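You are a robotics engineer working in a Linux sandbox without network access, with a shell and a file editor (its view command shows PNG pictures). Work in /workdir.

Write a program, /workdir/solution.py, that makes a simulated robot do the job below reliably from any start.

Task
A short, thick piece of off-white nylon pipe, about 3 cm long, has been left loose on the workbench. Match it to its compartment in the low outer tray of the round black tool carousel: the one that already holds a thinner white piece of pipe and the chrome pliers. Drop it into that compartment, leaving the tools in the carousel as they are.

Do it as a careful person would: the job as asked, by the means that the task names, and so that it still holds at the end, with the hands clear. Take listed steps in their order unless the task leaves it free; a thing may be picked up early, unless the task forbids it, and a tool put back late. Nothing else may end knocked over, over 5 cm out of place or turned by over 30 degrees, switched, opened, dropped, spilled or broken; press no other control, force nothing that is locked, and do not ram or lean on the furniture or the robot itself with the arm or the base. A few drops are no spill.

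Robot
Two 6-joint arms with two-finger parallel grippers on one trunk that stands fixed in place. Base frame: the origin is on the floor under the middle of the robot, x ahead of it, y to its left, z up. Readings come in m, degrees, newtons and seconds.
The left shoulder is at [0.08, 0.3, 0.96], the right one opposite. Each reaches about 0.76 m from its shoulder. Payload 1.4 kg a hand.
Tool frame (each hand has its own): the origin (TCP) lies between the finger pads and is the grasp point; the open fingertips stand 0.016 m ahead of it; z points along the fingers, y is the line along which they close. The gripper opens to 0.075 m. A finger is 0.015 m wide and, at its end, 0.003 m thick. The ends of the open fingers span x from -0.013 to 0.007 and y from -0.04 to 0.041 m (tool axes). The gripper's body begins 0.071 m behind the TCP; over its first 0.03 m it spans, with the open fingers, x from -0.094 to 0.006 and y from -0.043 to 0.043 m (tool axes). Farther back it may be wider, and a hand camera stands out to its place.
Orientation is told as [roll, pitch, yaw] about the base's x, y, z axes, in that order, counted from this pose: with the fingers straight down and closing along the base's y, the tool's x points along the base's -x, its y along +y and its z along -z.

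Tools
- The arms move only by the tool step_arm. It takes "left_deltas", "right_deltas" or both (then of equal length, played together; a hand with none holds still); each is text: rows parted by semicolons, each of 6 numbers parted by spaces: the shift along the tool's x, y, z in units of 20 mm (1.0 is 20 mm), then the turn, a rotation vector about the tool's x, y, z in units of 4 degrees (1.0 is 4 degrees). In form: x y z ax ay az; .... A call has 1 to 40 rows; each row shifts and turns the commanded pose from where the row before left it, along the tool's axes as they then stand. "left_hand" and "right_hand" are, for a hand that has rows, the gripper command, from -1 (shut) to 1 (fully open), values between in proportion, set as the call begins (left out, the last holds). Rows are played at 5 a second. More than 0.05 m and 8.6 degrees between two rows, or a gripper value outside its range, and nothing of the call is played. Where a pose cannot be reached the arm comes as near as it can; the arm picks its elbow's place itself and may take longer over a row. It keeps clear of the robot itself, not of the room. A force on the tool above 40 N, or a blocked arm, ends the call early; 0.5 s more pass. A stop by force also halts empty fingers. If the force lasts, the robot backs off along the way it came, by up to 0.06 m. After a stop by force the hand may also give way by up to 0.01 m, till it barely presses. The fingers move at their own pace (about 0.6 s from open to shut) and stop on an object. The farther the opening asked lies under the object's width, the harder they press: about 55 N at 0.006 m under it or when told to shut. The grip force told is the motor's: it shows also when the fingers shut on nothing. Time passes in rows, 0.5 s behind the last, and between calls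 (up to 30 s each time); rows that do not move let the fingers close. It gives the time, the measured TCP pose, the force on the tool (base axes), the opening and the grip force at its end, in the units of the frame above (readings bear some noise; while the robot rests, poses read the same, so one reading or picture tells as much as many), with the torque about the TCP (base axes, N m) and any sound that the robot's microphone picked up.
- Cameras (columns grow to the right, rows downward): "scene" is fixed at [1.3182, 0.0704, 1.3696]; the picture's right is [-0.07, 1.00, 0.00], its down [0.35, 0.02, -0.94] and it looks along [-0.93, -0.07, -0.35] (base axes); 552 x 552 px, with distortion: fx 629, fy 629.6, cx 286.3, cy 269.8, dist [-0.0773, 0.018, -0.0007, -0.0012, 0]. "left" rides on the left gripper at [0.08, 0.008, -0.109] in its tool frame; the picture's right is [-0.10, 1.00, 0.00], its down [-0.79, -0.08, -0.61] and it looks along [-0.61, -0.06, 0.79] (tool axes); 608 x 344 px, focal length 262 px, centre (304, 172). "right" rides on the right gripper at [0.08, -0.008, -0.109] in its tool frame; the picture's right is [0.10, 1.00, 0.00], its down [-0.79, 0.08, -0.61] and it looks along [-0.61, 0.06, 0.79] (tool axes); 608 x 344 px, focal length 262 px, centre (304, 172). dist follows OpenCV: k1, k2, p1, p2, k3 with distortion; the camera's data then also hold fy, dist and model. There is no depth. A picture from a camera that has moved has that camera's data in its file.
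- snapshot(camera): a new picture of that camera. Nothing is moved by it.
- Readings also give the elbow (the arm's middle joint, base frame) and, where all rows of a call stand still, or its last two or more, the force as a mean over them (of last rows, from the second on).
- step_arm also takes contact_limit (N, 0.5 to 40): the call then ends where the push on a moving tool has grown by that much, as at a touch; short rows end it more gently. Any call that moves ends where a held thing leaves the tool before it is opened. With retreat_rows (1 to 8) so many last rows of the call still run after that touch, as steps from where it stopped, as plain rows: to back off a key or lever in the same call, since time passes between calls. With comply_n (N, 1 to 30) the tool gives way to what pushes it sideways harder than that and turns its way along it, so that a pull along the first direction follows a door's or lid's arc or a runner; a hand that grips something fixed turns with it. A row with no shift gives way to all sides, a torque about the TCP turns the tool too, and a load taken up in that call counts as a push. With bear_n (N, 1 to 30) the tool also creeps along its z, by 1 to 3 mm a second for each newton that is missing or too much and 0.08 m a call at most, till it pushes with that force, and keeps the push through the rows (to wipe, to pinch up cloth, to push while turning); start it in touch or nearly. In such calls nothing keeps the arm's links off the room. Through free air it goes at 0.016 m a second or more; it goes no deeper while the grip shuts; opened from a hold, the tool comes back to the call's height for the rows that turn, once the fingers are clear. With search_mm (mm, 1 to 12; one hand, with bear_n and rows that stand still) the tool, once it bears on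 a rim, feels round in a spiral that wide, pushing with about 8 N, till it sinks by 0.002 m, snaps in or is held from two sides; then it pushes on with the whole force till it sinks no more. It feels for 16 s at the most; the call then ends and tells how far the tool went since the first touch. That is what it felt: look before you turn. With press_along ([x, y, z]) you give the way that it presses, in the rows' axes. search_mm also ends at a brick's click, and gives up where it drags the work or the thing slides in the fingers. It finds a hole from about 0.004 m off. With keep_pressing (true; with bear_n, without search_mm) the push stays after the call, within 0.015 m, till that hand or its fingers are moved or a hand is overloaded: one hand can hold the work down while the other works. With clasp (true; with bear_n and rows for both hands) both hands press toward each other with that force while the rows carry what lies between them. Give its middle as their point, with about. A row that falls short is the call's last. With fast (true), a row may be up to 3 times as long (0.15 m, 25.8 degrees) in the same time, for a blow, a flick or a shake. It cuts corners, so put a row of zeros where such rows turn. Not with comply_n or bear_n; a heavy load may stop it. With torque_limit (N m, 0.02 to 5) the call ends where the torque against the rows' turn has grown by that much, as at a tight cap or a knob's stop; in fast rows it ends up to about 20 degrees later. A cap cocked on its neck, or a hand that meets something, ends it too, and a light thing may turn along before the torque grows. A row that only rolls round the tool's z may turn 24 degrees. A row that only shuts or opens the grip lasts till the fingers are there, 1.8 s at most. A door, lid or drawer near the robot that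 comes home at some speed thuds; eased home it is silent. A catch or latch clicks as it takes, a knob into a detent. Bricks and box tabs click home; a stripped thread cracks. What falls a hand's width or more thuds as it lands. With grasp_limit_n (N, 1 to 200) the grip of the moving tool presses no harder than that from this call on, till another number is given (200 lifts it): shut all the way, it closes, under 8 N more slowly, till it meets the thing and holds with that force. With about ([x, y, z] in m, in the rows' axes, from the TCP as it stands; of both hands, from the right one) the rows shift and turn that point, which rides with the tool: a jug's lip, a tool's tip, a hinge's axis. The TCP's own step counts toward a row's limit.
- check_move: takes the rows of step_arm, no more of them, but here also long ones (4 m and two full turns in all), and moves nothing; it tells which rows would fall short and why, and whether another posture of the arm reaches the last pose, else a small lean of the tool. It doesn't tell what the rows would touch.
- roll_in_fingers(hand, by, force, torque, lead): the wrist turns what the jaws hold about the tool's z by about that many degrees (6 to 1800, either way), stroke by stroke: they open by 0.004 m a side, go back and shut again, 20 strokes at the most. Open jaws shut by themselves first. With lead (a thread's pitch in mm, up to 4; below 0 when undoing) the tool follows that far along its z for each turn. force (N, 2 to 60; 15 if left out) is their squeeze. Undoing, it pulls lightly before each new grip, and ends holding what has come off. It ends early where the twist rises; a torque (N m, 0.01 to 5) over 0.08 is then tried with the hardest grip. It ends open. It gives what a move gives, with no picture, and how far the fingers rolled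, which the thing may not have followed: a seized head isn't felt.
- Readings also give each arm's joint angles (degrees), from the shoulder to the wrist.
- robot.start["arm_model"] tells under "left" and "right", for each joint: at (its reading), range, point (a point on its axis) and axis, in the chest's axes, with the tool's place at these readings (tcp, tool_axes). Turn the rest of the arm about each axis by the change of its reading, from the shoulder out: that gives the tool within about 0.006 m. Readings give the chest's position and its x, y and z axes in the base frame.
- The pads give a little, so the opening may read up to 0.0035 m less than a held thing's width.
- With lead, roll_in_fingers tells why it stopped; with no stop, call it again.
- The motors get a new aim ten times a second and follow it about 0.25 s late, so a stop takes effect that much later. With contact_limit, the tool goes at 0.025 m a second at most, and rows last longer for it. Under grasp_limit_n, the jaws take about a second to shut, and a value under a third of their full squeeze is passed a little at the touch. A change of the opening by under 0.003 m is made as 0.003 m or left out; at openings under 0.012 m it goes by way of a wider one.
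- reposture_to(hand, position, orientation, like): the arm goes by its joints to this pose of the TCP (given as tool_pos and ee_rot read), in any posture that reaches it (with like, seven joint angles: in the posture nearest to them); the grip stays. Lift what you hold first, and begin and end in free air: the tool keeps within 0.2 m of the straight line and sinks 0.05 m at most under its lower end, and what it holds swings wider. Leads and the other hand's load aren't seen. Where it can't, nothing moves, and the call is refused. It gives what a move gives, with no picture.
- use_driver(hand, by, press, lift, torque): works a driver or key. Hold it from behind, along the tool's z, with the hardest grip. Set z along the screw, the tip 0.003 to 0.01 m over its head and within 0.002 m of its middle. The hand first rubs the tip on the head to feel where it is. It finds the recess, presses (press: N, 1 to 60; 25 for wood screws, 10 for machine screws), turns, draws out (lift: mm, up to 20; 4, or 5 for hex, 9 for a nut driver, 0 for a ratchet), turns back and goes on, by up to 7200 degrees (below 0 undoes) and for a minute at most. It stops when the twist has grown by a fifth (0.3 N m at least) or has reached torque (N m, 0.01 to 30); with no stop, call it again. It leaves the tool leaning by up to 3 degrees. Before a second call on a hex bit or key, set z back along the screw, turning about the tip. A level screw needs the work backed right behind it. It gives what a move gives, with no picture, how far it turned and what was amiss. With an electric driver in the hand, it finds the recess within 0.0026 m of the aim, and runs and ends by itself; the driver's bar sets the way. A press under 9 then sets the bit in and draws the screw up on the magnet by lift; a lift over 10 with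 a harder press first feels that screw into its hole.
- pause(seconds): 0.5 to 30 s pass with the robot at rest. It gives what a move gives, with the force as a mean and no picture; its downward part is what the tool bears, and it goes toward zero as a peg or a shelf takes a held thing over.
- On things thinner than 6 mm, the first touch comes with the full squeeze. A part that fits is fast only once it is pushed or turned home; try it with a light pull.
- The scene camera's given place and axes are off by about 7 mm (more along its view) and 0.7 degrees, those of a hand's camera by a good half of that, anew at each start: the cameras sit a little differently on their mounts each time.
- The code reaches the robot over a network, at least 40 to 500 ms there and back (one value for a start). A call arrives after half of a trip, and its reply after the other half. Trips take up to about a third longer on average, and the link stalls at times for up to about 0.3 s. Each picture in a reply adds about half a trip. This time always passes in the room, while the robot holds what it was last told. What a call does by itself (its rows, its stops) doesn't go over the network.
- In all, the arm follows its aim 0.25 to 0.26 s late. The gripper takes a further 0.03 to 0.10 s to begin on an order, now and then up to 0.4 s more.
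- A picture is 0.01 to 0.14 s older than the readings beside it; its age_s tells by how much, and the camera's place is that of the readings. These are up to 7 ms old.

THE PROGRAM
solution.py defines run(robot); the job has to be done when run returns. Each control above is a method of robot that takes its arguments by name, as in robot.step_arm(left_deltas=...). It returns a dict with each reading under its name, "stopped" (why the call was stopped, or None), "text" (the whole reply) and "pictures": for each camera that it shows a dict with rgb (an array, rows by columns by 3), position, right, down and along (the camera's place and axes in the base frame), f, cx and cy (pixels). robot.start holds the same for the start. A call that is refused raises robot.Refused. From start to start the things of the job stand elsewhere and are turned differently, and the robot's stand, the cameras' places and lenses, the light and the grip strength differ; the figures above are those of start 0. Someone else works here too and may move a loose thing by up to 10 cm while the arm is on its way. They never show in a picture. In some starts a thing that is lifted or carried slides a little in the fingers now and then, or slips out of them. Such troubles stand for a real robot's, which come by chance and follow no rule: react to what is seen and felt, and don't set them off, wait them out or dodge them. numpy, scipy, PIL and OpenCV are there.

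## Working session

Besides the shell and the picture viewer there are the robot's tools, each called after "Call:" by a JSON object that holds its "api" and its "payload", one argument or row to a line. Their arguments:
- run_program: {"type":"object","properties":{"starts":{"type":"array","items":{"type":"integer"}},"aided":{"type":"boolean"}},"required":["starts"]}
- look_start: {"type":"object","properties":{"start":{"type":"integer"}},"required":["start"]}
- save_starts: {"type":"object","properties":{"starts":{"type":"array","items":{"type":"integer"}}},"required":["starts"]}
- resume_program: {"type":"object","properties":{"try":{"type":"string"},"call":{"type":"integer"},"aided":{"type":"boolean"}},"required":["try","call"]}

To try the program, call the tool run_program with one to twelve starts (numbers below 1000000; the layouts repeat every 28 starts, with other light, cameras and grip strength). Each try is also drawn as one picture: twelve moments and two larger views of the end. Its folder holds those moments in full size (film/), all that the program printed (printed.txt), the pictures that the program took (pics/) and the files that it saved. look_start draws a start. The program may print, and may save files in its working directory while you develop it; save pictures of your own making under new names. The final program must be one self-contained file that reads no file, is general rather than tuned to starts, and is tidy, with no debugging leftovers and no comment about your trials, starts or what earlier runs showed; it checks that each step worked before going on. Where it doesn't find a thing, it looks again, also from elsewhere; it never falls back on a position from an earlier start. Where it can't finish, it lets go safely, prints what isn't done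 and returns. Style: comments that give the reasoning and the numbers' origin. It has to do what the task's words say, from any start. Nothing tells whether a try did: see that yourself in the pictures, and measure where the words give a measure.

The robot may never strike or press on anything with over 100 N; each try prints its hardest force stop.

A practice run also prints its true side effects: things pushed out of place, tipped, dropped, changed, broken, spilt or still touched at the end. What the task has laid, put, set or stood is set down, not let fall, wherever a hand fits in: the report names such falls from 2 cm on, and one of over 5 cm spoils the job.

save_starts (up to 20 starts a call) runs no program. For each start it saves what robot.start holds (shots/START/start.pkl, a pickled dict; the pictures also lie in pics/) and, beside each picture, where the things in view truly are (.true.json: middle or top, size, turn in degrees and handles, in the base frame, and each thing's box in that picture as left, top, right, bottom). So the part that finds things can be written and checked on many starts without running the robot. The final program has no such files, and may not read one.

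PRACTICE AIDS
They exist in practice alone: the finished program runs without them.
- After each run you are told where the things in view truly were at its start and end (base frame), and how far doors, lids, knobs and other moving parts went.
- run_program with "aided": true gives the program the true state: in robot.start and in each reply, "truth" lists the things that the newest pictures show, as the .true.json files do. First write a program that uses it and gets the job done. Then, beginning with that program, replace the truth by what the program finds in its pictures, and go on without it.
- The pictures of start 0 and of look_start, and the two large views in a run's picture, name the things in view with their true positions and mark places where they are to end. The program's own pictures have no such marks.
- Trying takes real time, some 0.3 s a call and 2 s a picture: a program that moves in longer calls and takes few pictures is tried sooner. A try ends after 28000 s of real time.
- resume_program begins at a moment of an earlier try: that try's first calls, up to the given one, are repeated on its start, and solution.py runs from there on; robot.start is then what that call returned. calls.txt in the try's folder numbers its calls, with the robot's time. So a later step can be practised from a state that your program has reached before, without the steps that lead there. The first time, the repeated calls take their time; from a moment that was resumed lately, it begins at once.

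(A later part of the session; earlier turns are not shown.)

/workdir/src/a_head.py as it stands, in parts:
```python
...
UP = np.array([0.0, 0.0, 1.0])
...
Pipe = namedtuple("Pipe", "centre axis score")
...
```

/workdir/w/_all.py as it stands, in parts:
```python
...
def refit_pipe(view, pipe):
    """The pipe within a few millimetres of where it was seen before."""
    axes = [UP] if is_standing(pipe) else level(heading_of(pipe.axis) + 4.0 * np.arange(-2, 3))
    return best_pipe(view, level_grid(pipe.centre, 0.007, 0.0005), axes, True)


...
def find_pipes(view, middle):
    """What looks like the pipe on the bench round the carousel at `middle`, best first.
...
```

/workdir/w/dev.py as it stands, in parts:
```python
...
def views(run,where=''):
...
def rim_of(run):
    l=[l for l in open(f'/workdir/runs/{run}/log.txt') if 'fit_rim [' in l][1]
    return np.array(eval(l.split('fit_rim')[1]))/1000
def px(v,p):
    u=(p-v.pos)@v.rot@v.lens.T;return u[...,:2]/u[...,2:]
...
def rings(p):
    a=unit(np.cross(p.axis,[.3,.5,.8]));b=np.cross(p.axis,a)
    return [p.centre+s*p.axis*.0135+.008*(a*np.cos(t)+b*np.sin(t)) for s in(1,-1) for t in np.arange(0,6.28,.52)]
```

```bash
cd /workdir && cat src/c_find.py src/d_arm.py
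```

```text
# ---------------------------------------------------------------- finding the pipe

def shown_mean(values, axis=-1, least=1):
    """Mean of the values that are not NaN; fewer than `least` are filled up with zeros."""
    return np.nansum(values, axis) / np.maximum(np.isfinite(values).sum(axis), least)


def pipe_scores(view, centres, axes, by_carousel):
    """How well, up to 1, the picture fits the pipe at each of these poses: by its outline,
    its colour, its whiteness where it faces up, and its dark bore."""
    sight = view.pos - centres
    pixel = np.linalg.norm(sight, axis=1)[:, None, None] / view.focal
    sight = unit(sight)
    facing = np.sum(axes * sight, 1, keepdims=True)
    axes, facing = axes * np.where(facing < 0, -1, 1), np.abs(facing)
    across = unit(np.cross(axes, sight))
    front, endways = np.cross(across, axes), unit(axes - facing * sight)
    centres, axes, across, front, endways, facing = (
        v[:, None] for v in (centres, axes, across, front, endways, facing))
    end = axes * PIPE_LENGTH / 2

    # Five points on each of the outline's four parts: two straight sides, two round ends.
    arc = np.radians([30, 60, 90, 120, 150])[:, None]
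    along = np.linspace(-0.8, 0.8, 5)[:, None]
    outline, outward = [], []
    for sign in (1, -1):
        outline += [sign * PIPE_RADIUS * across + along * end,
                    sign * (end + PIPE_RADIUS * (np.cos(arc) * across - np.sin(arc) * front))]
        outward += [np.repeat(sign * across, len(along), 1),
                    sign * unit(facing * np.cos(arc) * across + np.sin(arc) * endways)]
    outline = centres + np.concatenate(outline, 1)
    step = np.concatenate(outward, 1) * np.maximum(1.3 * pixel, 0.0012)
    inside, outside, beyond = outline - step, outline + step, outline + 2.5 * step

    # Nylon is 0.1 to 0.4 less warm than wood, and lighter than the black carousel.
    cooler = view.sample(view.warmth, outside) - view.sample(view.warmth, inside)
    on_wood = view.sample(view.wood, beyond)
    goes_on = (1 - on_wood) * view.sample(view.nylon, beyond)   # part of a larger grey thing
    edge = np.tanh(cooler / 0.1) * on_wood - 0.7 * goes_on
    if by_carousel:
        lighter = view.sample(view.light, inside) - view.sample(view.light, outside)
        contrast = np.tanh(np.maximum(lighter / 0.4, cooler / 0.1))
        edge = np.maximum(edge, contrast * view.sample(view.dark, beyond))
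    parts = edge.reshape(-1, 4, 5)
    weakest = np.where(np.isfinite(parts).sum(2) > 1, shown_mean(parts), 1).min(1)
    edge = shown_mean(edge, least=0.6 * edge.shape[1])
    edge = 0.6 * edge + 0.4 * np.minimum(weakest, edge)   # a mere streak has no ends

    ring = np.radians(np.arange(0, 360, 60))[:, None]
    face = centres + end + 0.68 * PIPE_RADIUS * (np.cos(ring) * across + np.sin(ring) * front)
    back = centres + 0.9 * PIPE_RADIUS * unit(UP + front) + np.cos(ring) * 0.7 * end
    upper = np.where(np.abs(axes[..., 2:]) > 0.7, face, back)
    whiteness = view.light - view.warmth
    white = (shown_mean(view.sample(whiteness, upper), least=3)
             - shown_mean(view.sample(whiteness, beyond)))
    bore = shown_mean(view.sample(view.light, face) - view.sample(view.light, centres + end))
    colour = shown_mean(view.sample(view.nylon, (inside + centres) / 2))
    return colour * (0.65 * edge + 0.2 * np.tanh(white / 0.4) + 0.15 * np.tanh(bore / 0.25))


def best_pipe(view, centres, axes, by_carousel):
    """The best of all pairings of these centres and axes."""
    centres, axes = np.repeat(centres, len(axes), 0), np.tile(axes, (len(centres), 1))
    scores = pipe_scores(view, centres, axes, by_carousel)
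    best = scores.argmax()
    return Pipe(centres[best], axes[best], scores[best])


def is_standing(pipe):
    return abs(pipe.axis[2]) > 0.7


def is_same(pipe, other):
    """Within 1 cm and about 20 degrees."""
    return level_distance(pipe.centre, other.centre) < 0.01 and abs(pipe.axis @ other.axis) > 0.94


def refit_pipe(view, pipe):
    """The pipe within a few millimetres of where it was seen before."""
    axes = [UP] if is_standing(pipe) else level(heading_of(pipe.axis) + 4.0 * np.arange(-2, 3))
    return best_pipe(view, level_grid(pipe.centre, 0.007, 0.0005), axes, True)


def fit_pipe(view, pixel, by_carousel):
    """The pipe, standing or lying on the bench, whose upper side shows at `pixel`."""
    standing = Pipe(view.cast([pixel], BENCH_Z + PIPE_LENGTH)[0] - UP * PIPE_LENGTH / 2, UP, 0)
    lying = Pipe(view.cast([pixel], BENCH_Z + 1.7 * PIPE_RADIUS)[0] - 0.7 * PIPE_RADIUS * UP,
                 level(0.0), 0)
    for reach, step, turns in ((0.018, 0.003, 15.0 * np.arange(12)),
                               (0.004, 0.001, 4.0 * np.arange(-3, 4))):
        standing = best_pipe(view, level_grid(standing.centre, 1.5 * reach, step / 2), [UP],
                             by_carousel)
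        lying = best_pipe(view, level_grid(lying.centre, reach, step),
                          level(heading_of(lying.axis) + turns), by_carousel)
    return max(standing, lying, key=lambda pipe: pipe.score)


def find_pipes(view, middle):
    """What looks like the pipe on the bench round the carousel at `middle`, best first.
    The model is fitted at the whitest small spots that have wood beside them."""
    whiteness = cv2.GaussianBlur(0.5 * view.light - view.warmth, (0, 0), 1.5)
    spots = cv2.morphologyEx(whiteness, cv2.MORPH_TOPHAT, np.ones((41, 41)))
    spots *= view.unhidden * (1 - view.dark)
    rows, cols = np.nonzero((spots == cv2.dilate(spots, np.ones((11, 11)))) & (spots > 0.15))
    pixels = np.column_stack([cols, rows])
    places = view.cast(pixels, BENCH_Z + 0.8 * PIPE_LENGTH)

    sight = view.pos - places
    line = places[:, None] + unit(sight)[:, None] * np.linspace(0, 0.5, 50)[:, None]
    radius, z = level_distance(line, middle), line[..., 2]
    behind_carousel = ((radius < RIM_RADIUS) & (z < RIM_Z + 0.005)
                       | (radius < HUB_RADIUS + 0.02) & (z < RIM_Z + 0.12)).any(1)
    sharp = np.linalg.norm(sight, axis=1) / view.focal < PIPE_RADIUS / 3.5   # 7 px across
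    beside = unit(np.cross(sight, UP))[:, None] * np.array([-0.035, -0.025, 0.025, 0.035])[:, None]
    around = places[:, None] + np.concatenate([beside, beside / 2 - 0.04 * UP], 1)
    rank = spots[rows, cols].clip(0, 0.6) * (0.2 + shown_mean(view.sample(view.wood, around)))
    rank *= sharp & ~behind_carousel
    pipes = [fit_pipe(view, pixels[k], level_distance(places[k], middle) < 2 * RIM_RADIUS)
             for k in np.argsort(-rank)[:25] if rank[k] > 0.1]
    return sorted((pipe for pipe in pipes if level_distance(pipe.centre, middle) > RIM_RADIUS),
                  key=lambda pipe: -pipe.score)


def fit_held(view, held):
    """The held pipe after any slide in the fingers, from where its lower end shows
    against the black carousel."""
    centre, axis = view.tool.pos + view.tool.rot @ held.centre, view.tool.rot @ held.axis
    front = unit((view.pos - centre) * [1, 1, 0])
    edge = centre - half_height(axis) * UP + abs(axis[2]) * PIPE_RADIUS * front
    slides = np.arange(-0.014, 0.008, 0.0005)
    edges = (edge + slides[:, None] * UP)[:, None]
    band = np.array([aside * np.cross(front, UP) + up * UP
                     for aside in (-0.003, 0, 0.003) for up in (0.0005, 0.0015, 0.0025, 0.0035)])
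    step = shown_mean(view.sample(view.light, edges + band) - view.sample(view.light, edges - band))
    if step.max() < 0.4:
        raise Setback("the pipe does not show in the fingers")
    return Pipe(held.centre + slides[step.argmax()] * view.tool.rot[2], held.axis, step.max())


# ---------------------------------------------------------------- finding the compartment

def find_carousel(views):
    """Rough middle of the tray at the rim's height, or None: a disc that is black from
    every side, with a black tower on it, in a ring through which wood is seen."""
    cell = 0.005
    places = level_grid(np.array([0.65, 0.0, RIM_Z]), 0.5, cell)
    side = round(len(places) ** 0.5)

    def solid(points):
        wood, dark = (np.nan_to_num([v.sample(getattr(v, kind), points) for v in views]).max(0)
                      for kind in ("wood", "dark"))
        return np.where(wood > 0.5, -1, dark).reshape(side, side).astype(np.float32)

    def mean_within(image, inner, outer):
        radius = np.hypot(*np.mgrid[-32:33, -32:33]) * cell
        ring = ((radius >= inner) & (radius < outer)).astype(np.float32)
        return cv2.filter2D(image, -1, ring / ring.sum(), borderType=cv2.BORDER_CONSTANT)

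    at_rim = solid(places)
    score = (mean_within(at_rim, HUB_RADIUS, RIM_RADIUS)
             - mean_within(at_rim, RIM_RADIUS + 0.005, RIM_RADIUS + 0.035)
             + mean_within(solid(places + 0.06 * UP), 0, 0.05)).ravel()
    return places[score.argmax()] if score.max() > 1.4 else None   # 3 is the most there is


def ridge(view, points, aside):
    """How much lighter the points are than both their neighbours at +-`aside`, up to 1.
    The upper edges of the tray's walls catch the light and show as such thin lines."""
    middle, one, other = (view.sample(view.light, points + k * aside) for k in (0, 1, -1))
    return np.tanh((middle - np.maximum(one, other)).clip(0) / 0.3)


def fit_rim(view, rough, reach):
    """The tray's middle by the near half of its rim, or None if that doesn't show."""
    outward = level(heading_of(view.pos - rough) + np.linspace(-75, 75, 61))
    sight = rough + RIM_RADIUS * outward - view.pos
    aside = (unit(np.cross(sight, np.cross(UP, outward)))
             * np.linalg.norm(sight, axis=1, keepdims=True) * 2.5 / view.focal)
    middle = rough
    for span, step in ((reach, 0.001), (0.001, 0.00025)):
        middles = level_grid(middle, span, step)
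        score = shown_mean(ridge(view, middles[:, None] + RIM_RADIUS * outward, aside), least=30)
        middle = middles[score.argmax()]
    return middle if score.max() > 0.3 else None


def light_disc(view, centres, radius):
    """How much lighter level discs are than what shows beside and behind them. In front
    of a pipe's top its own side or the rim may show, so that part is left out."""
    sight = unit(view.pos - centres)[..., None, :]
    across = unit(np.cross(UP, sight))
    arc = np.radians([-20, 20, 55, 90, 125, 160, 200])[:, None]
    halo = 1.6 * radius * (np.cos(arc) * across + np.sin(arc) * np.cross(sight, across))
    ring = 0.6 * radius * level(np.arange(0.0, 360, 45))
    inner, outer = (np.sort(view.sample(view.light, centres[..., None, :] + points))
                    for points in (ring, halo))
    return inner[..., :5].mean(-1) - outer[..., -3:].mean(-1)


def find_compartment(looks):
    """The sector that holds both the thin pipe and the pliers, or None. `looks` are pairs
    of a view and the tray's middle as fitted in it."""
    bearings = np.arange(0, 360, 0.5)
    outward, sideways = level(bearings)[:, None], level(bearings + 90)[:, None]

    def streak(points, half_width):
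        seen = [ridge(view, middle + points, half_width * sideways) for view, middle in looks]
        return shown_mean(np.array(seen), (0, 2), least=points.shape[1])

    # The thin pipe's top is a light disc that is at one and the same place in all views.
    places = outward * np.arange(HUB_RADIUS + 0.004, RIM_RADIUS - 0.004, 0.001)[:, None]
    discs = [light_disc(view, middle + places, THIN_RADIUS) for view, middle in looks]
    thin = shown_mean(np.array(discs), 0, least=2).max(1)

    # The pliers stand on their handles and lean on the tower: a long streak that is
    # lighter than the black beside it. The outer handle passes the rim's level near the
    # rim, and 7 cm higher it is about 2 cm farther in.
    rise = np.linspace(0.005, 0.07, 14)[:, None]
    pliers = np.max([streak(outward * (foot - slant * rise) + UP * rise, 0.009)
                     for foot in (0.1, 0.104, 0.108, 0.112) for slant in (0.2, 0.3, 0.4)], 0)
    pliers *= abs(wrap(bearings - bearings[thin.argmax()])) < SECTOR - 10
    if thin.max() < 0.5 or pliers.max() < 0.4:
        return None
    things = bearings[[thin.argmax(), pliers.argmax()]]

    # The dividers repeat every sector; a tool's slot between the two things is none.
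    spokes = outward * np.linspace(HUB_RADIUS + 0.005, RIM_RADIUS - 0.005, 12)[:, None]
    count = 360 // SECTOR
    dividers = np.tile((streak(spokes, 0.003) ** 2).reshape(count, -1).sum(0), count)
    dividers *= ((things - bearings[:, None]) % 360 < SECTOR).all(1)
    return Compartment(bearings[dividers.argmax()], *things) if dividers.max() > 0.05 else None


def pipe_in_tray(view, middle, compartment):
    """The spot of the compartment that looks most like the thick pipe, standing or lying:
    a patch of nylon's colour that is wider than the thin pipe. Its score is up to 1."""
    bearings = compartment.first + np.arange(3, SECTOR - 2, 0.5)
    bearings = bearings[abs(wrap(bearings - compartment.pliers)) > 8]
    radii = np.arange(HUB_RADIUS + 0.004, RIM_RADIUS - 0.006, 0.001)
    spots = at_height(middle, FLOOR_Z) + (level(bearings)[:, None] * radii[:, None]).reshape(-1, 3)
    spots = np.vstack([spots + top * UP for top in (PIPE_LENGTH, 2 * PIPE_RADIUS)])
    sight = unit(view.pos - spots)[:, None]
    across = unit(np.cross(UP, sight))
    arc = np.radians(np.arange(0, 360, 30))[:, None]
    oval = PIPE_RADIUS * (0.8 * np.cos(arc) * across + 0.45 * np.sin(arc) * np.cross(sight, across))
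    scores = shown_mean(view.sample(view.nylon * (1 - view.dark), spots[:, None] + oval), least=12)
    return Pipe(spots[scores.argmax()], UP, scores.max())


# ---------------------------------------------------------------- arms

class Arm:
    """An arm's kinematics, to tell beforehand which poses it reaches."""

    def __init__(self, model, chest):
        joints = [k for k, axis in enumerate(model["axis"]) if any(axis)]
        self.rest = np.radians(model["at"])[joints]
        self.limits = np.radians(model["range"])[joints].T
        self.points = chest.pos + np.array(model["point"])[joints] @ chest.rot.T
        self.axes = unit(np.array(model["axis"])[joints]) @ chest.rot.T
        self.tool = Pose(chest.pos + chest.rot @ model["tcp"],
                         chest.rot @ axes_matrix(model["tool_axes"]))

    def forward(self, angles):
        """The tool's pose, and a point on each joint's axis with its direction."""
        rot, shift, points, axes = np.eye(3), np.zeros(3), [], []
        for angle, point, axis in zip(angles - self.rest, self.points, self.axes):
            points.append(rot @ point + shift)
            axes.append(rot @ axis)
            rot = rot @ cv2.Rodrigues(axis * angle)[0]
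            shift = points[-1] - rot @ point
        return Pose(rot @ self.tool.pos + shift, rot @ self.tool.rot), np.array(points), axes

    def solve(self, pose, spare=0):
        """The joint angles that come nearest to the pose, by damped least squares, keeping
        `spare` degrees off the joints' limits."""
        weights = np.repeat([1.0, 0.2], 3)   # a radian counts as much as the hand is long
        angles = self.rest
        for _ in range(30):
            tool, points, axes = self.forward(angles)
            miss = np.r_[pose.pos - tool.pos, cv2.Rodrigues(pose.rot @ tool.rot.T)[0][:, 0]]
            if np.linalg.norm(miss * weights) < 1e-5:
                break
            slope = np.hstack([np.cross(axes, tool.pos - points), axes]) * weights
            step = np.linalg.solve(slope @ slope.T + 1e-5 * np.eye(6), slope @ (miss * weights))
            angles = np.clip(angles + step * min(1, 0.4 / np.abs(step).max()),
                             self.limits[0] + np.radians(spare), self.limits[1] - np.radians(spare))
        return angles

    def reaches(self, pose, spare):
        """Whether the pose leaves `spare` degrees to each joint's limit, and twice as many
        millimetres to the arm's full stretch."""
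        tool, points, _ = self.forward(self.solve(pose, spare))
        upper, fore, span = np.linalg.norm(points[[2, 3, 3]] - points[[1, 2, 1]], axis=1)
        return (np.allclose(tool.pos, pose.pos, atol=3e-4) and np.allclose(tool.rot, pose.rot, atol=2e-3)
                and span < upper + fore - 0.002 * spare)


class Hand:
    """Moves one hand and takes its pictures. Poses given to it are true ones."""

    def __init__(self, name, robot, bench):
        self.name, self.robot, self.bench = name, robot, bench
        self.side = 1 if name == "left" else -1
        start = robot.start
        chest = Pose(np.array(start["chest position"]), axes_matrix(start["chest axes"]))
        self.arm = Arm(start["arm_model"][name], chest)
        self.note(start)
        self.command = self.read
        self.mount = Mount(start["pictures"][name], self.read)
        self.held = None     # the pipe in tool axes, while it is in the fingers
        self.parked = True   # out of the other arm's way

    def note(self, reply):
        self.read = Pose(np.array(reply[f"{self.name}_tool_pos"], float),
                         tool_rotation(reply[f"{self.name}_ee_rot"]))
        self.width = reply[f"{self.name}_width"]

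    @property
    def pose(self):
        error = self.bench.error_at(self.name, self.read)
        return Pose(self.read.pos + error[3:], self.read.rot @ turn(error[:3]))

    def as_read(self, pose):
        """What the motors will tell when the hand truly is at `pose`."""
        read = pose
        for _ in range(2):
            error = self.bench.error_at(self.name, read)
            read = Pose(pose.pos - error[3:], pose.rot @ turn(-error[:3]))
        return read

    def reaches(self, pose, spare=5):
        return self.arm.reaches(self.as_read(pose), spare)

    def easiest_heading(self, point):
        return heading_of(point - self.arm.points[0])

    def own_pose(self, x, y, height, lean, inward):
        """A pose that is mirrored between the two hands."""
        return tip_pose(np.array([x, self.side * y, BENCH_Z + height]), lean, -self.side * inward)

    def look(self):
        picture = self.robot.snapshot(camera=self.name)["pictures"][self.name]
        return self.bench.add(View(self.name, picture, self.mount, self.width))

    def play(self, commands, opening=None, **limits):
        """Steps the commanded pose through `commands` and lets the arm come to rest."""
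        if opening is not None:
            limits[f"{self.name}_hand"] = 2 * opening / FULL_OPENING - 1
        commands = [self.command, *commands]
        commands += 2 * commands[-1:]
        rows = [np.r_[a.rot.T @ (b.pos - a.pos) / 0.02, np.degrees(rotvec_of(a.rot.T @ b.rot)) / 4]
                for a, b in zip(commands, commands[1:])]
        for first in range(0, len(rows), 40):
            text = "; ".join(" ".join(f"{v:.5f}" for v in row) for row in rows[first:first + 40])
            reply = self.robot.step_arm(**{f"{self.name}_deltas": text}, **limits)
            self.note(reply)
            self.command = commands[min(first + 40, len(rows))]
            stop = reply["stopped"] or "out of reach" in reply["text"] and "out of reach"
            if stop:
                self.command = self.read   # the robot goes on from where it has stopped
            if self.held and self.width < PIPE_RADIUS:
                self.held = None
                raise Setback("the pipe slipped out of the fingers")
            if stop:
                raise Setback(f"the {self.name} arm was stopped: {stop}")

    def move(self, *stops, opening=None, gently=False):
        """Straight from stop to stop, at 0.1 m/s or, gently, at a quarter of that. Friction
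        makes each joint trail against the way it turns, which is up to 1 cm at the fingers,
        so the command leads it by that."""
        path = sweep([self.read, *map(self.as_read, stops)], 0.005 if gently else 0.02)
        angles = np.array([self.arm.solve(pose) for pose in (self.read, *path)])
        ways = np.clip(np.diff(angles, axis=0) / np.radians(0.1), -1, 1)
        self.play([self.arm.forward(led)[0] for led in angles[1:] + ways * JOINT_LAG], opening,
                  **({"contact_limit": TOUCH_LIMIT} if gently else {}))

    def creep(self, pose, within=0.002, at_worst=0.007):
        """A gentle move, after which the command is nudged on till the hand is there. Not
        so along the arm's reach: a stretched arm answers that by bobbing up and down."""
        self.move(pose, gently=True)
        goal, reach = tip_of(self.as_read(pose)), level(self.easiest_heading(pose.pos))
        for _ in range(4):
            miss = goal - tip_of(self.read)
            miss -= (miss @ reach) * reach
            if not within < np.linalg.norm(miss) < 0.015:   # more is no longer sag or friction
                break
            self.play(2 * [shifted(self.command, 0.7 * miss)], contact_limit=TOUCH_LIMIT)
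        if np.linalg.norm(goal - tip_of(self.read)) > at_worst:
            raise Setback(f"the {self.name} hand does not get to its place")

    def set_opening(self, opening):
        self.play(4 * [self.command], opening)
```

```bash
cd /workdir && cat src/e_job.py; cat w/wrap.py w/dev.py w/build.sh w/sum.py
```

```text
# ---------------------------------------------------------------- the job

def grasp_pose(pipe, lean, heading):
    """The fingertips go half way down a standing pipe, and under a lying one's middle."""
    height = PIPE_LENGTH - GRIP_DEPTH if is_standing(pipe) else PIPE_RADIUS / 2
    return tip_pose(at_height(pipe.centre, BENCH_Z + height), lean, heading)


def backed_off(pose, up, back):
    """The pose raised, and drawn back against the way that the fingers point."""
    return shifted(pose, up * UP - back * unit(np.cross(pose.rot[:, 1], UP)))


def holding_pose(held, spot, rot):
    """The pose that brings the held pipe's lowest point to `spot`."""
    return Pose(spot + half_height(rot @ held.axis) * UP - rot @ held.centre, rot)


class Job:
    def __init__(self, robot):
        self.robot, self.bench = robot, BenchMap()
        self.hands = [Hand(name, robot, self.bench) for name in ("left", "right")]
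        self.middle = None        # of the tray, at the rim's height
        self.compartment = None
        self.bearing = None       # of the spot in it that the pipe goes to
        self.placing = None       # hand, lean and heading for reaching into the compartment
        self.last_seen = None     # where the pipe was seen or let go last
        self.fresh = []           # views that are newer than anything that moved the pipe

    # -------- getting about

    def room(self, pose, opening):
        """The gap between the hand and the carousel with its tools."""
        if self.middle is None:
            return np.inf
        points = pose.pos + hand_points(opening) @ pose.rot.T
        radius = level_distance(points, self.middle)
        return min(np.maximum(radius - r, points[:, 2] - top).min() for r, top in CAROUSEL_HULL)

    def travel(self, hand, goal, opening=None):
        """Takes the hand to `goal`, straight or in a bow round the carousel."""
        start, width = hand.pose, max(hand.width, opening or 0)
        needed = min(0.017, self.room(start, width), self.room(goal, width)) - 0.002
        routes = [[]]
        if self.middle is not None:
            between = [blend(start, goal, share) for share in (0.1, 0.5, 0.9)]
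            routes += [[shifted(pose, bow * level(heading_of(pose.pos - self.middle)))
                        for pose in between] for bow in (0.03, 0.06, 0.1, 0.15)]
        routes.append([hand.own_pose(0.42, 0.2, 0.08, 35, 20)])   # all joints near mid-range
        for stops in routes:
            if all(self.room(pose, width) >= needed and hand.reaches(pose, spare=1.5)
                   for pose in sweep([start, *stops, goal], 0.02)):
                hand.parked = False
                return hand.move(*stops, goal, opening=opening)
        raise Setback(f"the {hand.name} hand has no free way")

    def park(self, hand):
        if not hand.parked:
            self.travel(hand, hand.own_pose(0.33, 0.38, 0.16, 18, 0))
            hand.parked = True

    def go_alone(self, hand, goal):
        """Parks the other hand, and takes this one to `goal`, open."""
        self.park(self.hands[hand is self.hands[0]])
        self.travel(hand, goal, FULL_OPENING)

    def look_at(self, target, heading):
        """A picture of `target` from about `heading`, as near and steep as a hand gets."""
        options = []
        for hand, swing, lean, distance in product(self.hands, range(-30, 31, 10), range(15, 50, 5),
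                                                   np.arange(0.23, 0.4, 0.02)):
            rot = tool_rotation([0, -lean, heading + swing])
            # The camera sees past the fingers from 4 to 28 degrees ahead of their direction.
            sight = tool_rotation([0, -lean - 17, heading + swing])[:, 2]
            pose = Pose(target - distance * sight - rot @ hand.mount.pos, rot)
            awkward = abs(wrap(heading + swing - hand.easiest_heading(target)))
            options.append((distance / 0.06 + lean / 12 + abs(swing) / 15 + awkward / 40, hand, pose))
        for _, hand, pose in sorted(options, key=lambda option: option[0]):
            if (tip_of(pose)[2] > BENCH_Z + 0.06 and self.room(pose, FULL_OPENING) > 0.02
                    and hand.reaches(pose)):
                self.go_alone(hand, pose)
                self.fresh.append(hand.look())
                return self.fresh[-1]
        return None

    # -------- the carousel

    def raise_hands(self):
        """Lifts the hands off the bench. On the way their cameras have the fingertips
        before bare wood, and are tied to the scene camera."""
        pictures = self.robot.start["pictures"]
        self.bench.add(View("scene", pictures["scene"]))
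        for hand in self.hands:
            self.bench.add(View(hand.name, pictures[hand.name], hand.mount, hand.width))
        for hand in self.hands:
            hand.move(shifted(hand.pose, 0.04 * UP), hand.own_pose(0.43, 0.29, 0.07, 8, 0),
                      opening=FULL_OPENING)
            self.fresh.append(hand.look())

    def survey(self, inward):
        """Pictures of the bench from high up, with both hands turned `inward`."""
        for hand in sorted(self.hands, key=lambda hand: hand.parked):
            self.travel(hand, hand.own_pose(0.4, 0.24, 0.18, 22, inward), FULL_OPENING)
        self.fresh += [hand.look() for hand in self.hands]
        return self.fresh[-2:]

    def scene_view(self):
        picture = self.robot.snapshot(camera="scene")["pictures"]["scene"]
        return self.bench.add(View("scene", picture))

    def locate_carousel(self):
        views = []
        for inward in (25, 0, 45):
            views += self.survey(inward)
            middle = find_carousel([*views, self.scene_view()])
            if middle is not None:
                return middle
        raise Failure("the carousel is not in sight")

    def match_compartment(self):
        """Looks into the tray from one side after another till the compartment is known."""
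        self.middle = self.locate_carousel()
        looks = []
        for swing in (40, 15, -25, 70, -60):
            heading = heading_of(self.middle) + swing
            view = self.look_at(self.middle - DROP_RADIUS * level(heading), heading)
            middle = view and fit_rim(view, self.middle, 0.02)
            if middle is not None:
                self.middle = middle
                looks.append((view, middle))
                compartment = len(looks) > 1 and find_compartment(looks)
                if compartment:
                    return self.plan_placing(compartment)
        raise Failure("no compartment shows both the thin pipe and the pliers")

    def plan_placing(self, compartment):
        """Picks the emptiest spot of the compartment, and the way to reach in there."""
        bounds = np.array([*compartment, compartment.first + SECTOR])
        bearings = compartment.first + np.arange(SECTOR)
        # The thin pipe gets the wider berth, out of the thick one's reach should that topple.
        gaps = np.abs(wrap(bearings[:, None] - bounds)) / [1, 1.5, 1.5, 1]
        self.bearing = bearings[gaps.min(1).argmax()]
        tip = self.middle + DROP_RADIUS * level(self.bearing)
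        for swing, lean, hand in product((0, -7, 7, -14, 14), (PLACE_LEAN, PLACE_LEAN + 4),
                                         self.hands[::1 if tip[1] > self.middle[1] else -1]):
            heading = self.bearing + 180 + swing
            if all(hand.reaches(tip_pose(tip + up * UP, lean, heading), 3) for up in (-0.01, 0.03)):
                self.compartment, self.placing = compartment, (hand, lean, heading)
                return
        raise Failure("no hand reaches into the compartment")

    # -------- taking the pipe

    def search(self):
        """Yields batches of views to find the pipe in: those at hand, then ever new ones."""
        yield self.fresh
        if self.last_seen is not None:
            hand = min(self.hands, key=lambda hand: level_distance(hand.read.pos, self.last_seen))
            yield [self.look_at(self.last_seen, hand.easiest_heading(self.last_seen))]
        yield self.survey(25)
        for bearing in (180, 135, 225, 95, 265):
            place = at_height(self.middle + 0.18 * level(bearing), BENCH_Z)
            yield [self.look_at(place, 0.4 * (bearing - 180))]
        yield [self.scene_view()]

    def sight_pipe(self):
        """Brings a hand over the pipe, and returns its grasp and the pipe as seen from there."""
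        refuted = []
        for views in self.search():
            seen = [pipe for view in views if view for pipe in find_pipes(view, self.middle)]
            for pipe in sorted(seen, key=lambda pipe: -pipe.score):
                if pipe.score < 0.7 or any(level_distance(pipe.centre, p) < 0.02 for p in refuted):
                    continue
                found = self.hover_over(pipe)
                if found:
                    return found
                refuted.append(pipe.centre)
                break
        raise Failure("the pipe is nowhere to be seen within reach")

    def plan_grasp(self, pipe):
        """Hand, lean and heading to take the pipe with, or None. Best is a grasp that can
        go straight on to the compartment, over bare wood and 2 cm off the carousel."""
        leans = (20, 30, 40, GRASP_LEAN, PLACE_LEAN) if is_standing(pipe) else (20, 35, GRASP_LEAN)
        options = []
        for hand, swing, lean in product(self.hands, range(-75, 76, 5), leans):
            heading = hand.easiest_heading(pipe.centre) + swing
            pose = grasp_pose(pipe, lean, heading)
            # A lying pipe is taken by its sides or by its ends.
            skew = 0 if is_standing(pipe) else (heading - heading_of(pipe.axis) + 45) % 90 - 45
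            room = self.room(pose, GRASP_OPENING)
            if room > 0 and abs(skew) < 20:
                bare = self.bench.bare_share(pose.pos + hand_points(GRASP_OPENING) @ pose.rot.T)
                cost = (3 * (not self.can_place(hand, lean)) + max(0, 0.02 - room) / 0.003
                        + 4 * (1 - bare) + abs(swing) / 30 + abs(skew) / 5 + abs(lean - 45) / 30
                        + 4 * (lean > GRASP_LEAN))   # only for its longer reach
                options.append((cost, hand, lean, heading, pose))
        options.sort(key=lambda option: option[0])
        for spare, (_, hand, lean, heading, pose) in product((6, 2), options):
            if hand.reaches(pose, spare) and hand.reaches(backed_off(pose, *HOVER), spare):
                return hand, lean, heading
        return None

    def can_place(self, hand, lean):
        return hand is self.placing[0] and lean >= GRASP_LEAN

    def hover_over(self, pipe):
        """Goes to look at the pipe from just above its grasp, and follows it if it has been
        moved meanwhile. None if it isn't there."""
        for _ in range(4):
            grasp = self.plan_grasp(pipe)
            if grasp is None:
                return None
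            hand, lean, heading = grasp
            self.last_seen = pipe.centre
            self.go_alone(hand, backed_off(grasp_pose(pipe, lean, heading), *HOVER))
            near = [seen for seen in find_pipes(hand.look(), self.middle)
                    if seen.score > 0.7 and level_distance(seen.centre, pipe.centre) < 0.13]
            if not near:
                return None
            if is_same(near[0], pipe):
                return grasp, near[0]
            pipe = near[0]
        return None

    def pick_up(self):
        """Returns the hand that holds the pipe just off the bench, and its lean."""
        (hand, lean, heading), pipe = self.sight_pipe()
        self.fresh = []
        above = backed_off(grasp_pose(pipe, lean, heading), 0.03, 0)
        hand.move(above, opening=GRASP_OPENING)
        pipe = refit_pipe(hand.look(), pipe)
        if pipe.score < 0.6:
            raise Setback("the pipe is no longer under the hand")
        hand.creep(grasp_pose(pipe, lean, heading))
        hand.set_opening(0)
        if not 2 * PIPE_RADIUS - 0.005 < hand.width < PIPE_LENGTH + 0.002:
            raise Setback("the fingers missed the pipe")
        pose = hand.pose
        centre = pose.rot.T @ (pipe.centre - pose.pos) * [1, 0, 1]   # the fingers centre it
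        hand.held = Pipe(centre, pose.rot.T @ pipe.axis, pipe.score)
        hand.creep(backed_off(pose, CARRY_HEIGHT, 0.005), 0.004)
        return hand, lean

    # -------- putting it down

    def release(self, hand):
        """Opens by 7 mm a side, which keeps the fingers off the thin pipe and the divider."""
        hand.held, width = None, hand.width
        hand.set_opening(width + 0.014)
        if hand.width < width + 0.007:
            raise Setback("the fingers did not open")

    def set_down(self, hand, spot, rot):
        pose = holding_pose(hand.held, at_height(spot, BENCH_Z + 0.001), rot)
        self.travel(hand, shifted(pose, CARRY_HEIGHT * UP))
        hand.creep(pose, at_worst=EARLY_LANDING)
        self.release(hand)

    def hand_over(self, hand, lean):
        """Stands the pipe on bare wood before the carousel, where both hands get at it."""
        for bearing, radius in product((180, 165, 195), (0.22, 0.26)):
            spot = at_height(self.middle + radius * level(bearing), BENCH_Z)
            rot = tool_rotation([0, -lean, hand.easiest_heading(spot)])
            if (self.bench.bare_share(level_grid(spot, 0.04, 0.01)) > 0.9
                    and hand.reaches(holding_pose(hand.held, spot, rot))):
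                return self.set_down(hand, spot, rot)
        raise Failure("there is no free spot to hand the pipe over")

    def deliver(self, hand):
        """Carries the pipe to the tray, lifts it over the rim and lowers it in."""
        _, lean, heading = self.placing
        rot = tool_rotation([0, -lean, heading])

        def pose_for(z, back):
            spot = at_height(self.middle + DROP_RADIUS * level(self.bearing), z)
            return backed_off(holding_pose(hand.held, spot, rot), 0, back)

        over_rim = RIM_Z + 0.012
        self.travel(hand, pose_for(BENCH_Z + CARRY_HEIGHT + 0.003, 0.07))
        hand.creep(pose_for(over_rim, 0.06), 0.004)

        view = hand.look()
        middle = fit_rim(view, self.middle, 0.012)
        if middle is None or level_distance(middle, self.middle) > 0.008:
            self.compartment = None
            raise Setback("the carousel is not where it was")
        self.middle = (self.middle + middle) / 2   # this view is nearer, but flatter
        hand.held = fit_held(view, hand.held)
        if hand.pose.pos[2] < pose_for(over_rim, 0).pos[2] - 0.004:
            hand.creep(pose_for(over_rim, 0.06), 0.004)
        hand.creep(pose_for(over_rim, 0), 0.004)

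        pose = pose_for(FLOOR_Z + 0.003, 0)
        # The fingers' lower edge slopes up over the rim, and is to stay 6 mm above it.
        inside = RIM_RADIUS - 0.003 - level_distance(tip_of(pose), self.middle)
        lowest = RIM_Z + 0.006 - inside / np.tan(np.radians(lean))
        hand.creep(shifted(pose, max(0, lowest - tip_of(pose)[2]) * UP), at_worst=EARLY_LANDING)
        self.release(hand)

    def withdraw(self, hand):
        """Lifts a hand that is down at work straight off its place, then draws it back."""
        pose = hand.pose
        if tip_of(pose)[2] < BENCH_Z + 0.07 or self.room(pose, hand.width) < 0.005:
            self.last_seen = at_height(tip_of(pose), BENCH_Z)
            hand.move(backed_off(pose, 0.04 if hand.held else 0.025, 0.003), gently=True)
            hand.move(backed_off(pose, 0.065, 0.07))

    def clear_hands(self):
        """Gets the hands empty and off the work, whatever has happened before."""
        for hand in self.hands:
            if not hand.parked:
                self.withdraw(hand)
            if hand.held:
                self.set_down(hand, tip_of(hand.pose), hand.pose.rot)
                self.withdraw(hand)

    def is_delivered(self):
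        """Whether the pipe, if it was let go at the tray, shows in its compartment."""
        if self.last_seen is None or level_distance(self.last_seen, self.middle) > RIM_RADIUS + 0.02:
            return False
        for swing in (0, -35, 35):
            view = self.look_at(self.middle + DROP_RADIUS * level(self.bearing),
                                self.bearing + 180 + swing)
            if view and pipe_in_tray(view, self.middle, self.compartment).score > 0.85:
                return True
        return False

    def do(self):
        self.raise_hands()
        for _ in range(ATTEMPTS):
            try:
                self.clear_hands()
                if self.compartment is None:
                    self.match_compartment()
                if self.is_delivered():
                    return
                hand, lean = self.pick_up()
                if self.can_place(hand, lean):
                    self.deliver(hand)
                else:
                    self.hand_over(hand, lean)
            except (Setback, self.robot.Refused) as setback:
                print(f"Trying again: {setback}.")
        raise Failure("too much has gone wrong")


def run(robot):
    job = Job(robot)
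    try:
        job.do()
        print("Done: the thick pipe is in the compartment with the thin pipe and the pliers.")
    except (Failure, robot.Refused) as failure:
        print(f"Not done: the thick pipe does not show in its compartment; {failure}.")
    try:
        job.clear_hands()
        for hand in job.hands:
            job.park(hand)
    except (Failure, robot.Refused) as failure:
        print(f"The hands are not parked: {failure}.")


# ---- development wrapper
import pickle as _pk, traceback as _tb, time as _time
_run = run
class _Spy:
    def __init__(s, robot):
        s.r=robot; s.start=robot.start; s.Refused=robot.Refused; s.log=[('start',{},robot.start,'')]; s.f=open('log.txt','w'); s.job=None
    def __getattr__(s,name):
        def call(**k):
            where='/'.join(f.name for f in _tb.extract_stack()[:-1] if f.name not in('run','do','<module>','play','<listcomp>','go_alone','move','look','match_compartment','sight_pipe') and f.filename==_tb.extract_stack()[-1].filename)
            r=getattr(s.r,name)(**k); s.log.append((name,k,r,where))
            n=len(s.log)-1
            if name=='step_arm':
                h='left' if 'left_deltas' in k else 'right'
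                s.pending=(n,h,r,where,k[h+'_deltas'].count(';')+1)
            else:
                t=[t for t in (r.get('truth') or []) if isinstance(t,dict) and t.get('name')=='thick nylon spacer']
                print(n,name,k,where,t[0].get('centre') if t else '',file=s.f,flush=True)
            return r
        return call
def _r(v,k=1): return np.round(np.array(v)*1000,k).tolist()
def run(robot):
    spy=_Spy(robot); G=globals(); T0=_time.process_time()
    def say(*a): print('     ',*a,file=spy.f,flush=True)
    play0=Hand.play
    def play(self,*a,**k):
        try: return play0(self,*a,**k)
        finally:
            n,h,r,where,rows=spy.pending
            print(n,'%.1f'%r['time_s'],h[0],where,rows,'tip',_r(tip_of(self.pose)),'miss',_r(tip_of(self.pose)-tip_of(self.goal)),'F',r[h+'_contact_force'],'w',r[h+'_width'],r['stopped'] or '',[l for l in r['text'].split('\n') if not l.startswith(('left','right','time_s','chest'))] or '',file=spy.f,flush=True)
    Hand.play=play
    move0=Hand.move
    def move(self,*a,**k):
        self.goal=a[-1]; return move0(self,*a,**k)
    Hand.move=move
    def spy_fn(name,fmt):
        f0=G[name]
        def f(*a,**k):
            r=f0(*a,**k); say(name,fmt(r) if r is not None else None); return r
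        G[name]=f
    P=lambda p:(_r(p.centre),np.round(p.axis,2).tolist(),round(float(p.score),2))
    spy_fn('find_pipes',lambda r:[P(p) for p in r[:3] if p.score>.55]); spy_fn('refit_pipe',P)
    spy_fn('find_carousel',_r); spy_fn('fit_rim',_r); spy_fn('find_compartment',lambda c:[float(v) for v in c])
    for n_ in ('fit_held','pipe_in_tray'):
        if n_ in G: spy_fn(n_,P)
    add0=BenchMap.add
    def add(self,v):
        r=add0(self,v); n=len(self.views)-1
        spy.log[-1][2].setdefault('errs',{})[v.camera]=(v.error.copy(),v.mount.pos.copy() if v.mount else None)
        say('view',v.camera,'err',np.degrees(v.error[:3]).round(2).tolist(),_r(v.error[3:]),'links',[len(p[0]) for (a,b),p in self.links.items() if a==n],'tips',len(v.mount.sightings) if v.mount else '')
        return r
    BenchMap.add=add
    try: _run(spy)
    except Exception: print(_tb.format_exc()[-900:]); say(_tb.format_exc())
    say('cpu',_time.process_time()-T0)
    _pk.dump(spy.log,open('log.pkl','wb'))
import glob,pickle,json,sys,time
src=''.join(open(f).read() for f in sorted(glob.glob('/workdir/src/*.py')))
open('/workdir/w/_all.py','w').write(src)
exec(compile(src,'/workdir/w/_all.py','exec'))
np.set_printoptions(precision=3,suppress=True,linewidth=200)
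def mounts(S):
    return {h:Mount(S['pictures'][h],Pose(np.array(S[h+'_tool_pos']),tool_rotation(S[h+'_ee_rot']))) for h in ('left','right')}
def truth(i):
    T={}
    for c in ['scene','left','right']:
        for t in json.load(open(f'/workdir/shots/{i%28}/pics/000_{c}.true.json'))['things']: T.setdefault(t['name'],t)
    if 'tool carousel' in T: c=np.array(T['tool carousel']['centre'])
    else: c=np.array(T['carousel front pocket']['top'])+[.082,.057,0]
    p=np.array(T['thick nylon spacer']['centre']);p[2]=.8635
    return p,at_height(c.round(2),RIM_Z)
def old_map(s,sel=None):
    L=pickle.load(open(f'/workdir/runs/005_start{s}/log.pkl','rb'));M=mounts(L[0]);B=BenchMap()
    for i,r in enumerate(L):
        if sel and i not in sel: continue
        for h,p in r['pictures'].items():
            if h=='scene' and i: continue
            v=B.add(View(h,p,M.get(h),r.get(h+'_width')));v.i=i;v.first=v.error.copy()
    return B,M
def views(run,where=''):
    L=pickle.load(open(f'/workdir/runs/{run}/log.pkl','rb'));M=mounts(L[0][2]);W={};out=[]
    import copy
    for n,(name,k,r,w) in enumerate(L):
        for h in M:
            if h+'_width' in r: W[h]=r[h+'_width']
        if where not in w: continue
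        for h,(e,mp) in r.get('errs',{}).items():
            m=None
            if h in M: m=copy.copy(M[h]);m.pos=mp;m.refine=lambda v:None
            v=View(h,r['pictures'][h],m,W.get(h));v.place(e);v.n=n;v.where=w;v.run=run
            t=[t for t in (r.get('truth') or []) if t.get('name')=='thick nylon spacer'];v.truth=t[0] if t else None
            out.append(v)
    return out
def rim_of(run):
    l=[l for l in open(f'/workdir/runs/{run}/log.txt') if 'fit_rim [' in l][1]
    return np.array(eval(l.split('fit_rim')[1]))/1000
def px(v,p):
    u=(p-v.pos)@v.rot@v.lens.T;return u[...,:2]/u[...,2:]
def crop(v,p,w,h,z,pts=(),tag=''):
    c=px(v,p).round();im=cv2.resize(cv2.getRectSubPix(v.rgb,(w,h),tuple(map(float,c))),None,fx=z,fy=z,interpolation=cv2.INTER_CUBIC)[:,:,::-1].copy()
    for q in pts: cv2.circle(im,tuple(((px(v,q)-c+[w/2,h/2])*z).astype(int).tolist()),1,(0,0,255),-1)
    im=im[::-1,::-1].copy();cv2.putText(im,tag,(2,12),0,.45,(0,255,0));return im
def sheet(T,n):
    T=T+[T[0]*0]*(-len(T)%n);cv2.imwrite('/workdir/w/z.png',np.vstack([np.hstack(T[i:i+n]) for i in range(0,len(T),n)]))
def rings(p):
    a=unit(np.cross(p.axis,[.3,.5,.8]));b=np.cross(p.axis,a)
    return [p.centre+s*p.axis*.0135+.008*(a*np.cos(t)+b*np.sin(t)) for s in(1,-1) for t in np.arange(0,6.28,.52)]
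cd /workdir; cat src/*.py > solution.py; if [ "$1" = dev ]; then cat w/wrap.py >> solution.py; fi; python -m py_compile solution.py && wc -l solution.py
import sys,glob,re
for d in sorted(glob.glob(f'/workdir/runs/{sys.argv[1]}_*')):
    try: L=open(d+'/log.txt').read().split('\n')
    except: continue
    g=lambda k:[l for l in L if k in l]
    sc=lambda k:[l.rsplit(',',1)[1].strip(' )') for l in g(k+' (')]
    tr=[];
    for l in g('snapshot'):
        m=re.search(r'\[[-\d., ]+\]$',l)
        if m and (not tr or tr[-1]!=m[0]): tr.append(m[0])
    rel=[re.search(r'miss (\[.*?\])',l)[1] for l in g('set_opening')]
    print(d.split('/')[-1],'views',len(g('view ')),'nolink',len(g('links []'))-1,[l.split('ment')[1] for l in g('find_compartment')],'refit',sc('refit_pipe'),'held',[l.split('(')[1].split(']')[0] for l in g('fit_held (')],sc('fit_held'),'tray',sc('pipe_in_tray'),'miss',*rel,'|',*tr)
```

```bash
cd /workdir && cat > w/q.py <<'E'
exec(open('w/dev.py').read())
V=[v for v in views('009_start11','hover_over')]
v=V[0]; print(v.n,v.truth)
mid=rim_of('009_start11')
P=find_pipes(v,mid); print([(p.centre,p.axis,p.score) for p in P[:6]])
p=refit_pipe(v,Pipe(np.array([.4583,-.0195,.8635]),UP,0)); print(p)
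a=v.rgb[:,:,::-1].copy()
m=(np.dstack([v.nylon,v.wood,v.dark])*255).astype(np.uint8)
for q in rings(p): cv2.circle(a,tuple(px(v,q).round().astype(int).tolist()),0,(0,0,255),-1)
cv2.imwrite('w/z.png',cv2.resize(np.vstack([a,m]),None,fx=1.7,fy=1.7))
E
python w/q.py
```

```text
16 {'name': 'thick nylon spacer', 'centre': [0.461, -0.022, 0.863], 'size': [0.016, 0.016, 0.027], 'yaw': -130.0, 'tilt': 0, 'foot_top_z': [0.85, 0.877]}
[(array([0.482, 0.007, 0.864]), array([0., 0., 1.]), np.float64(0.5998449434934565)), (array([0.482, 0.008, 0.864]), array([0., 0., 1.]), np.float64(0.5986394296593862)), (array([0.873, 0.167, 0.858]), array([0.438, 0.899, 0.   ]), np.float64(0.4610766398920608)), (array([ 0.517, -0.148,  0.858]), array([0.866, 0.5  , 0.   ]), np.float64(0.34092291920653367)), (array([0.402, 0.066, 0.858]), array([-0.139,  0.99 ,  0.   ]), np.float64(0.3366180529373541)), (array([ 0.499, -0.145,  0.864]), array([0., 0., 1.]), np.float64(0.32937464455492105))]
Pipe(centre=array([ 0.456, -0.013,  0.864]), axis=array([0., 0., 1.]), score=np.float64(0.14122620894727567))
```

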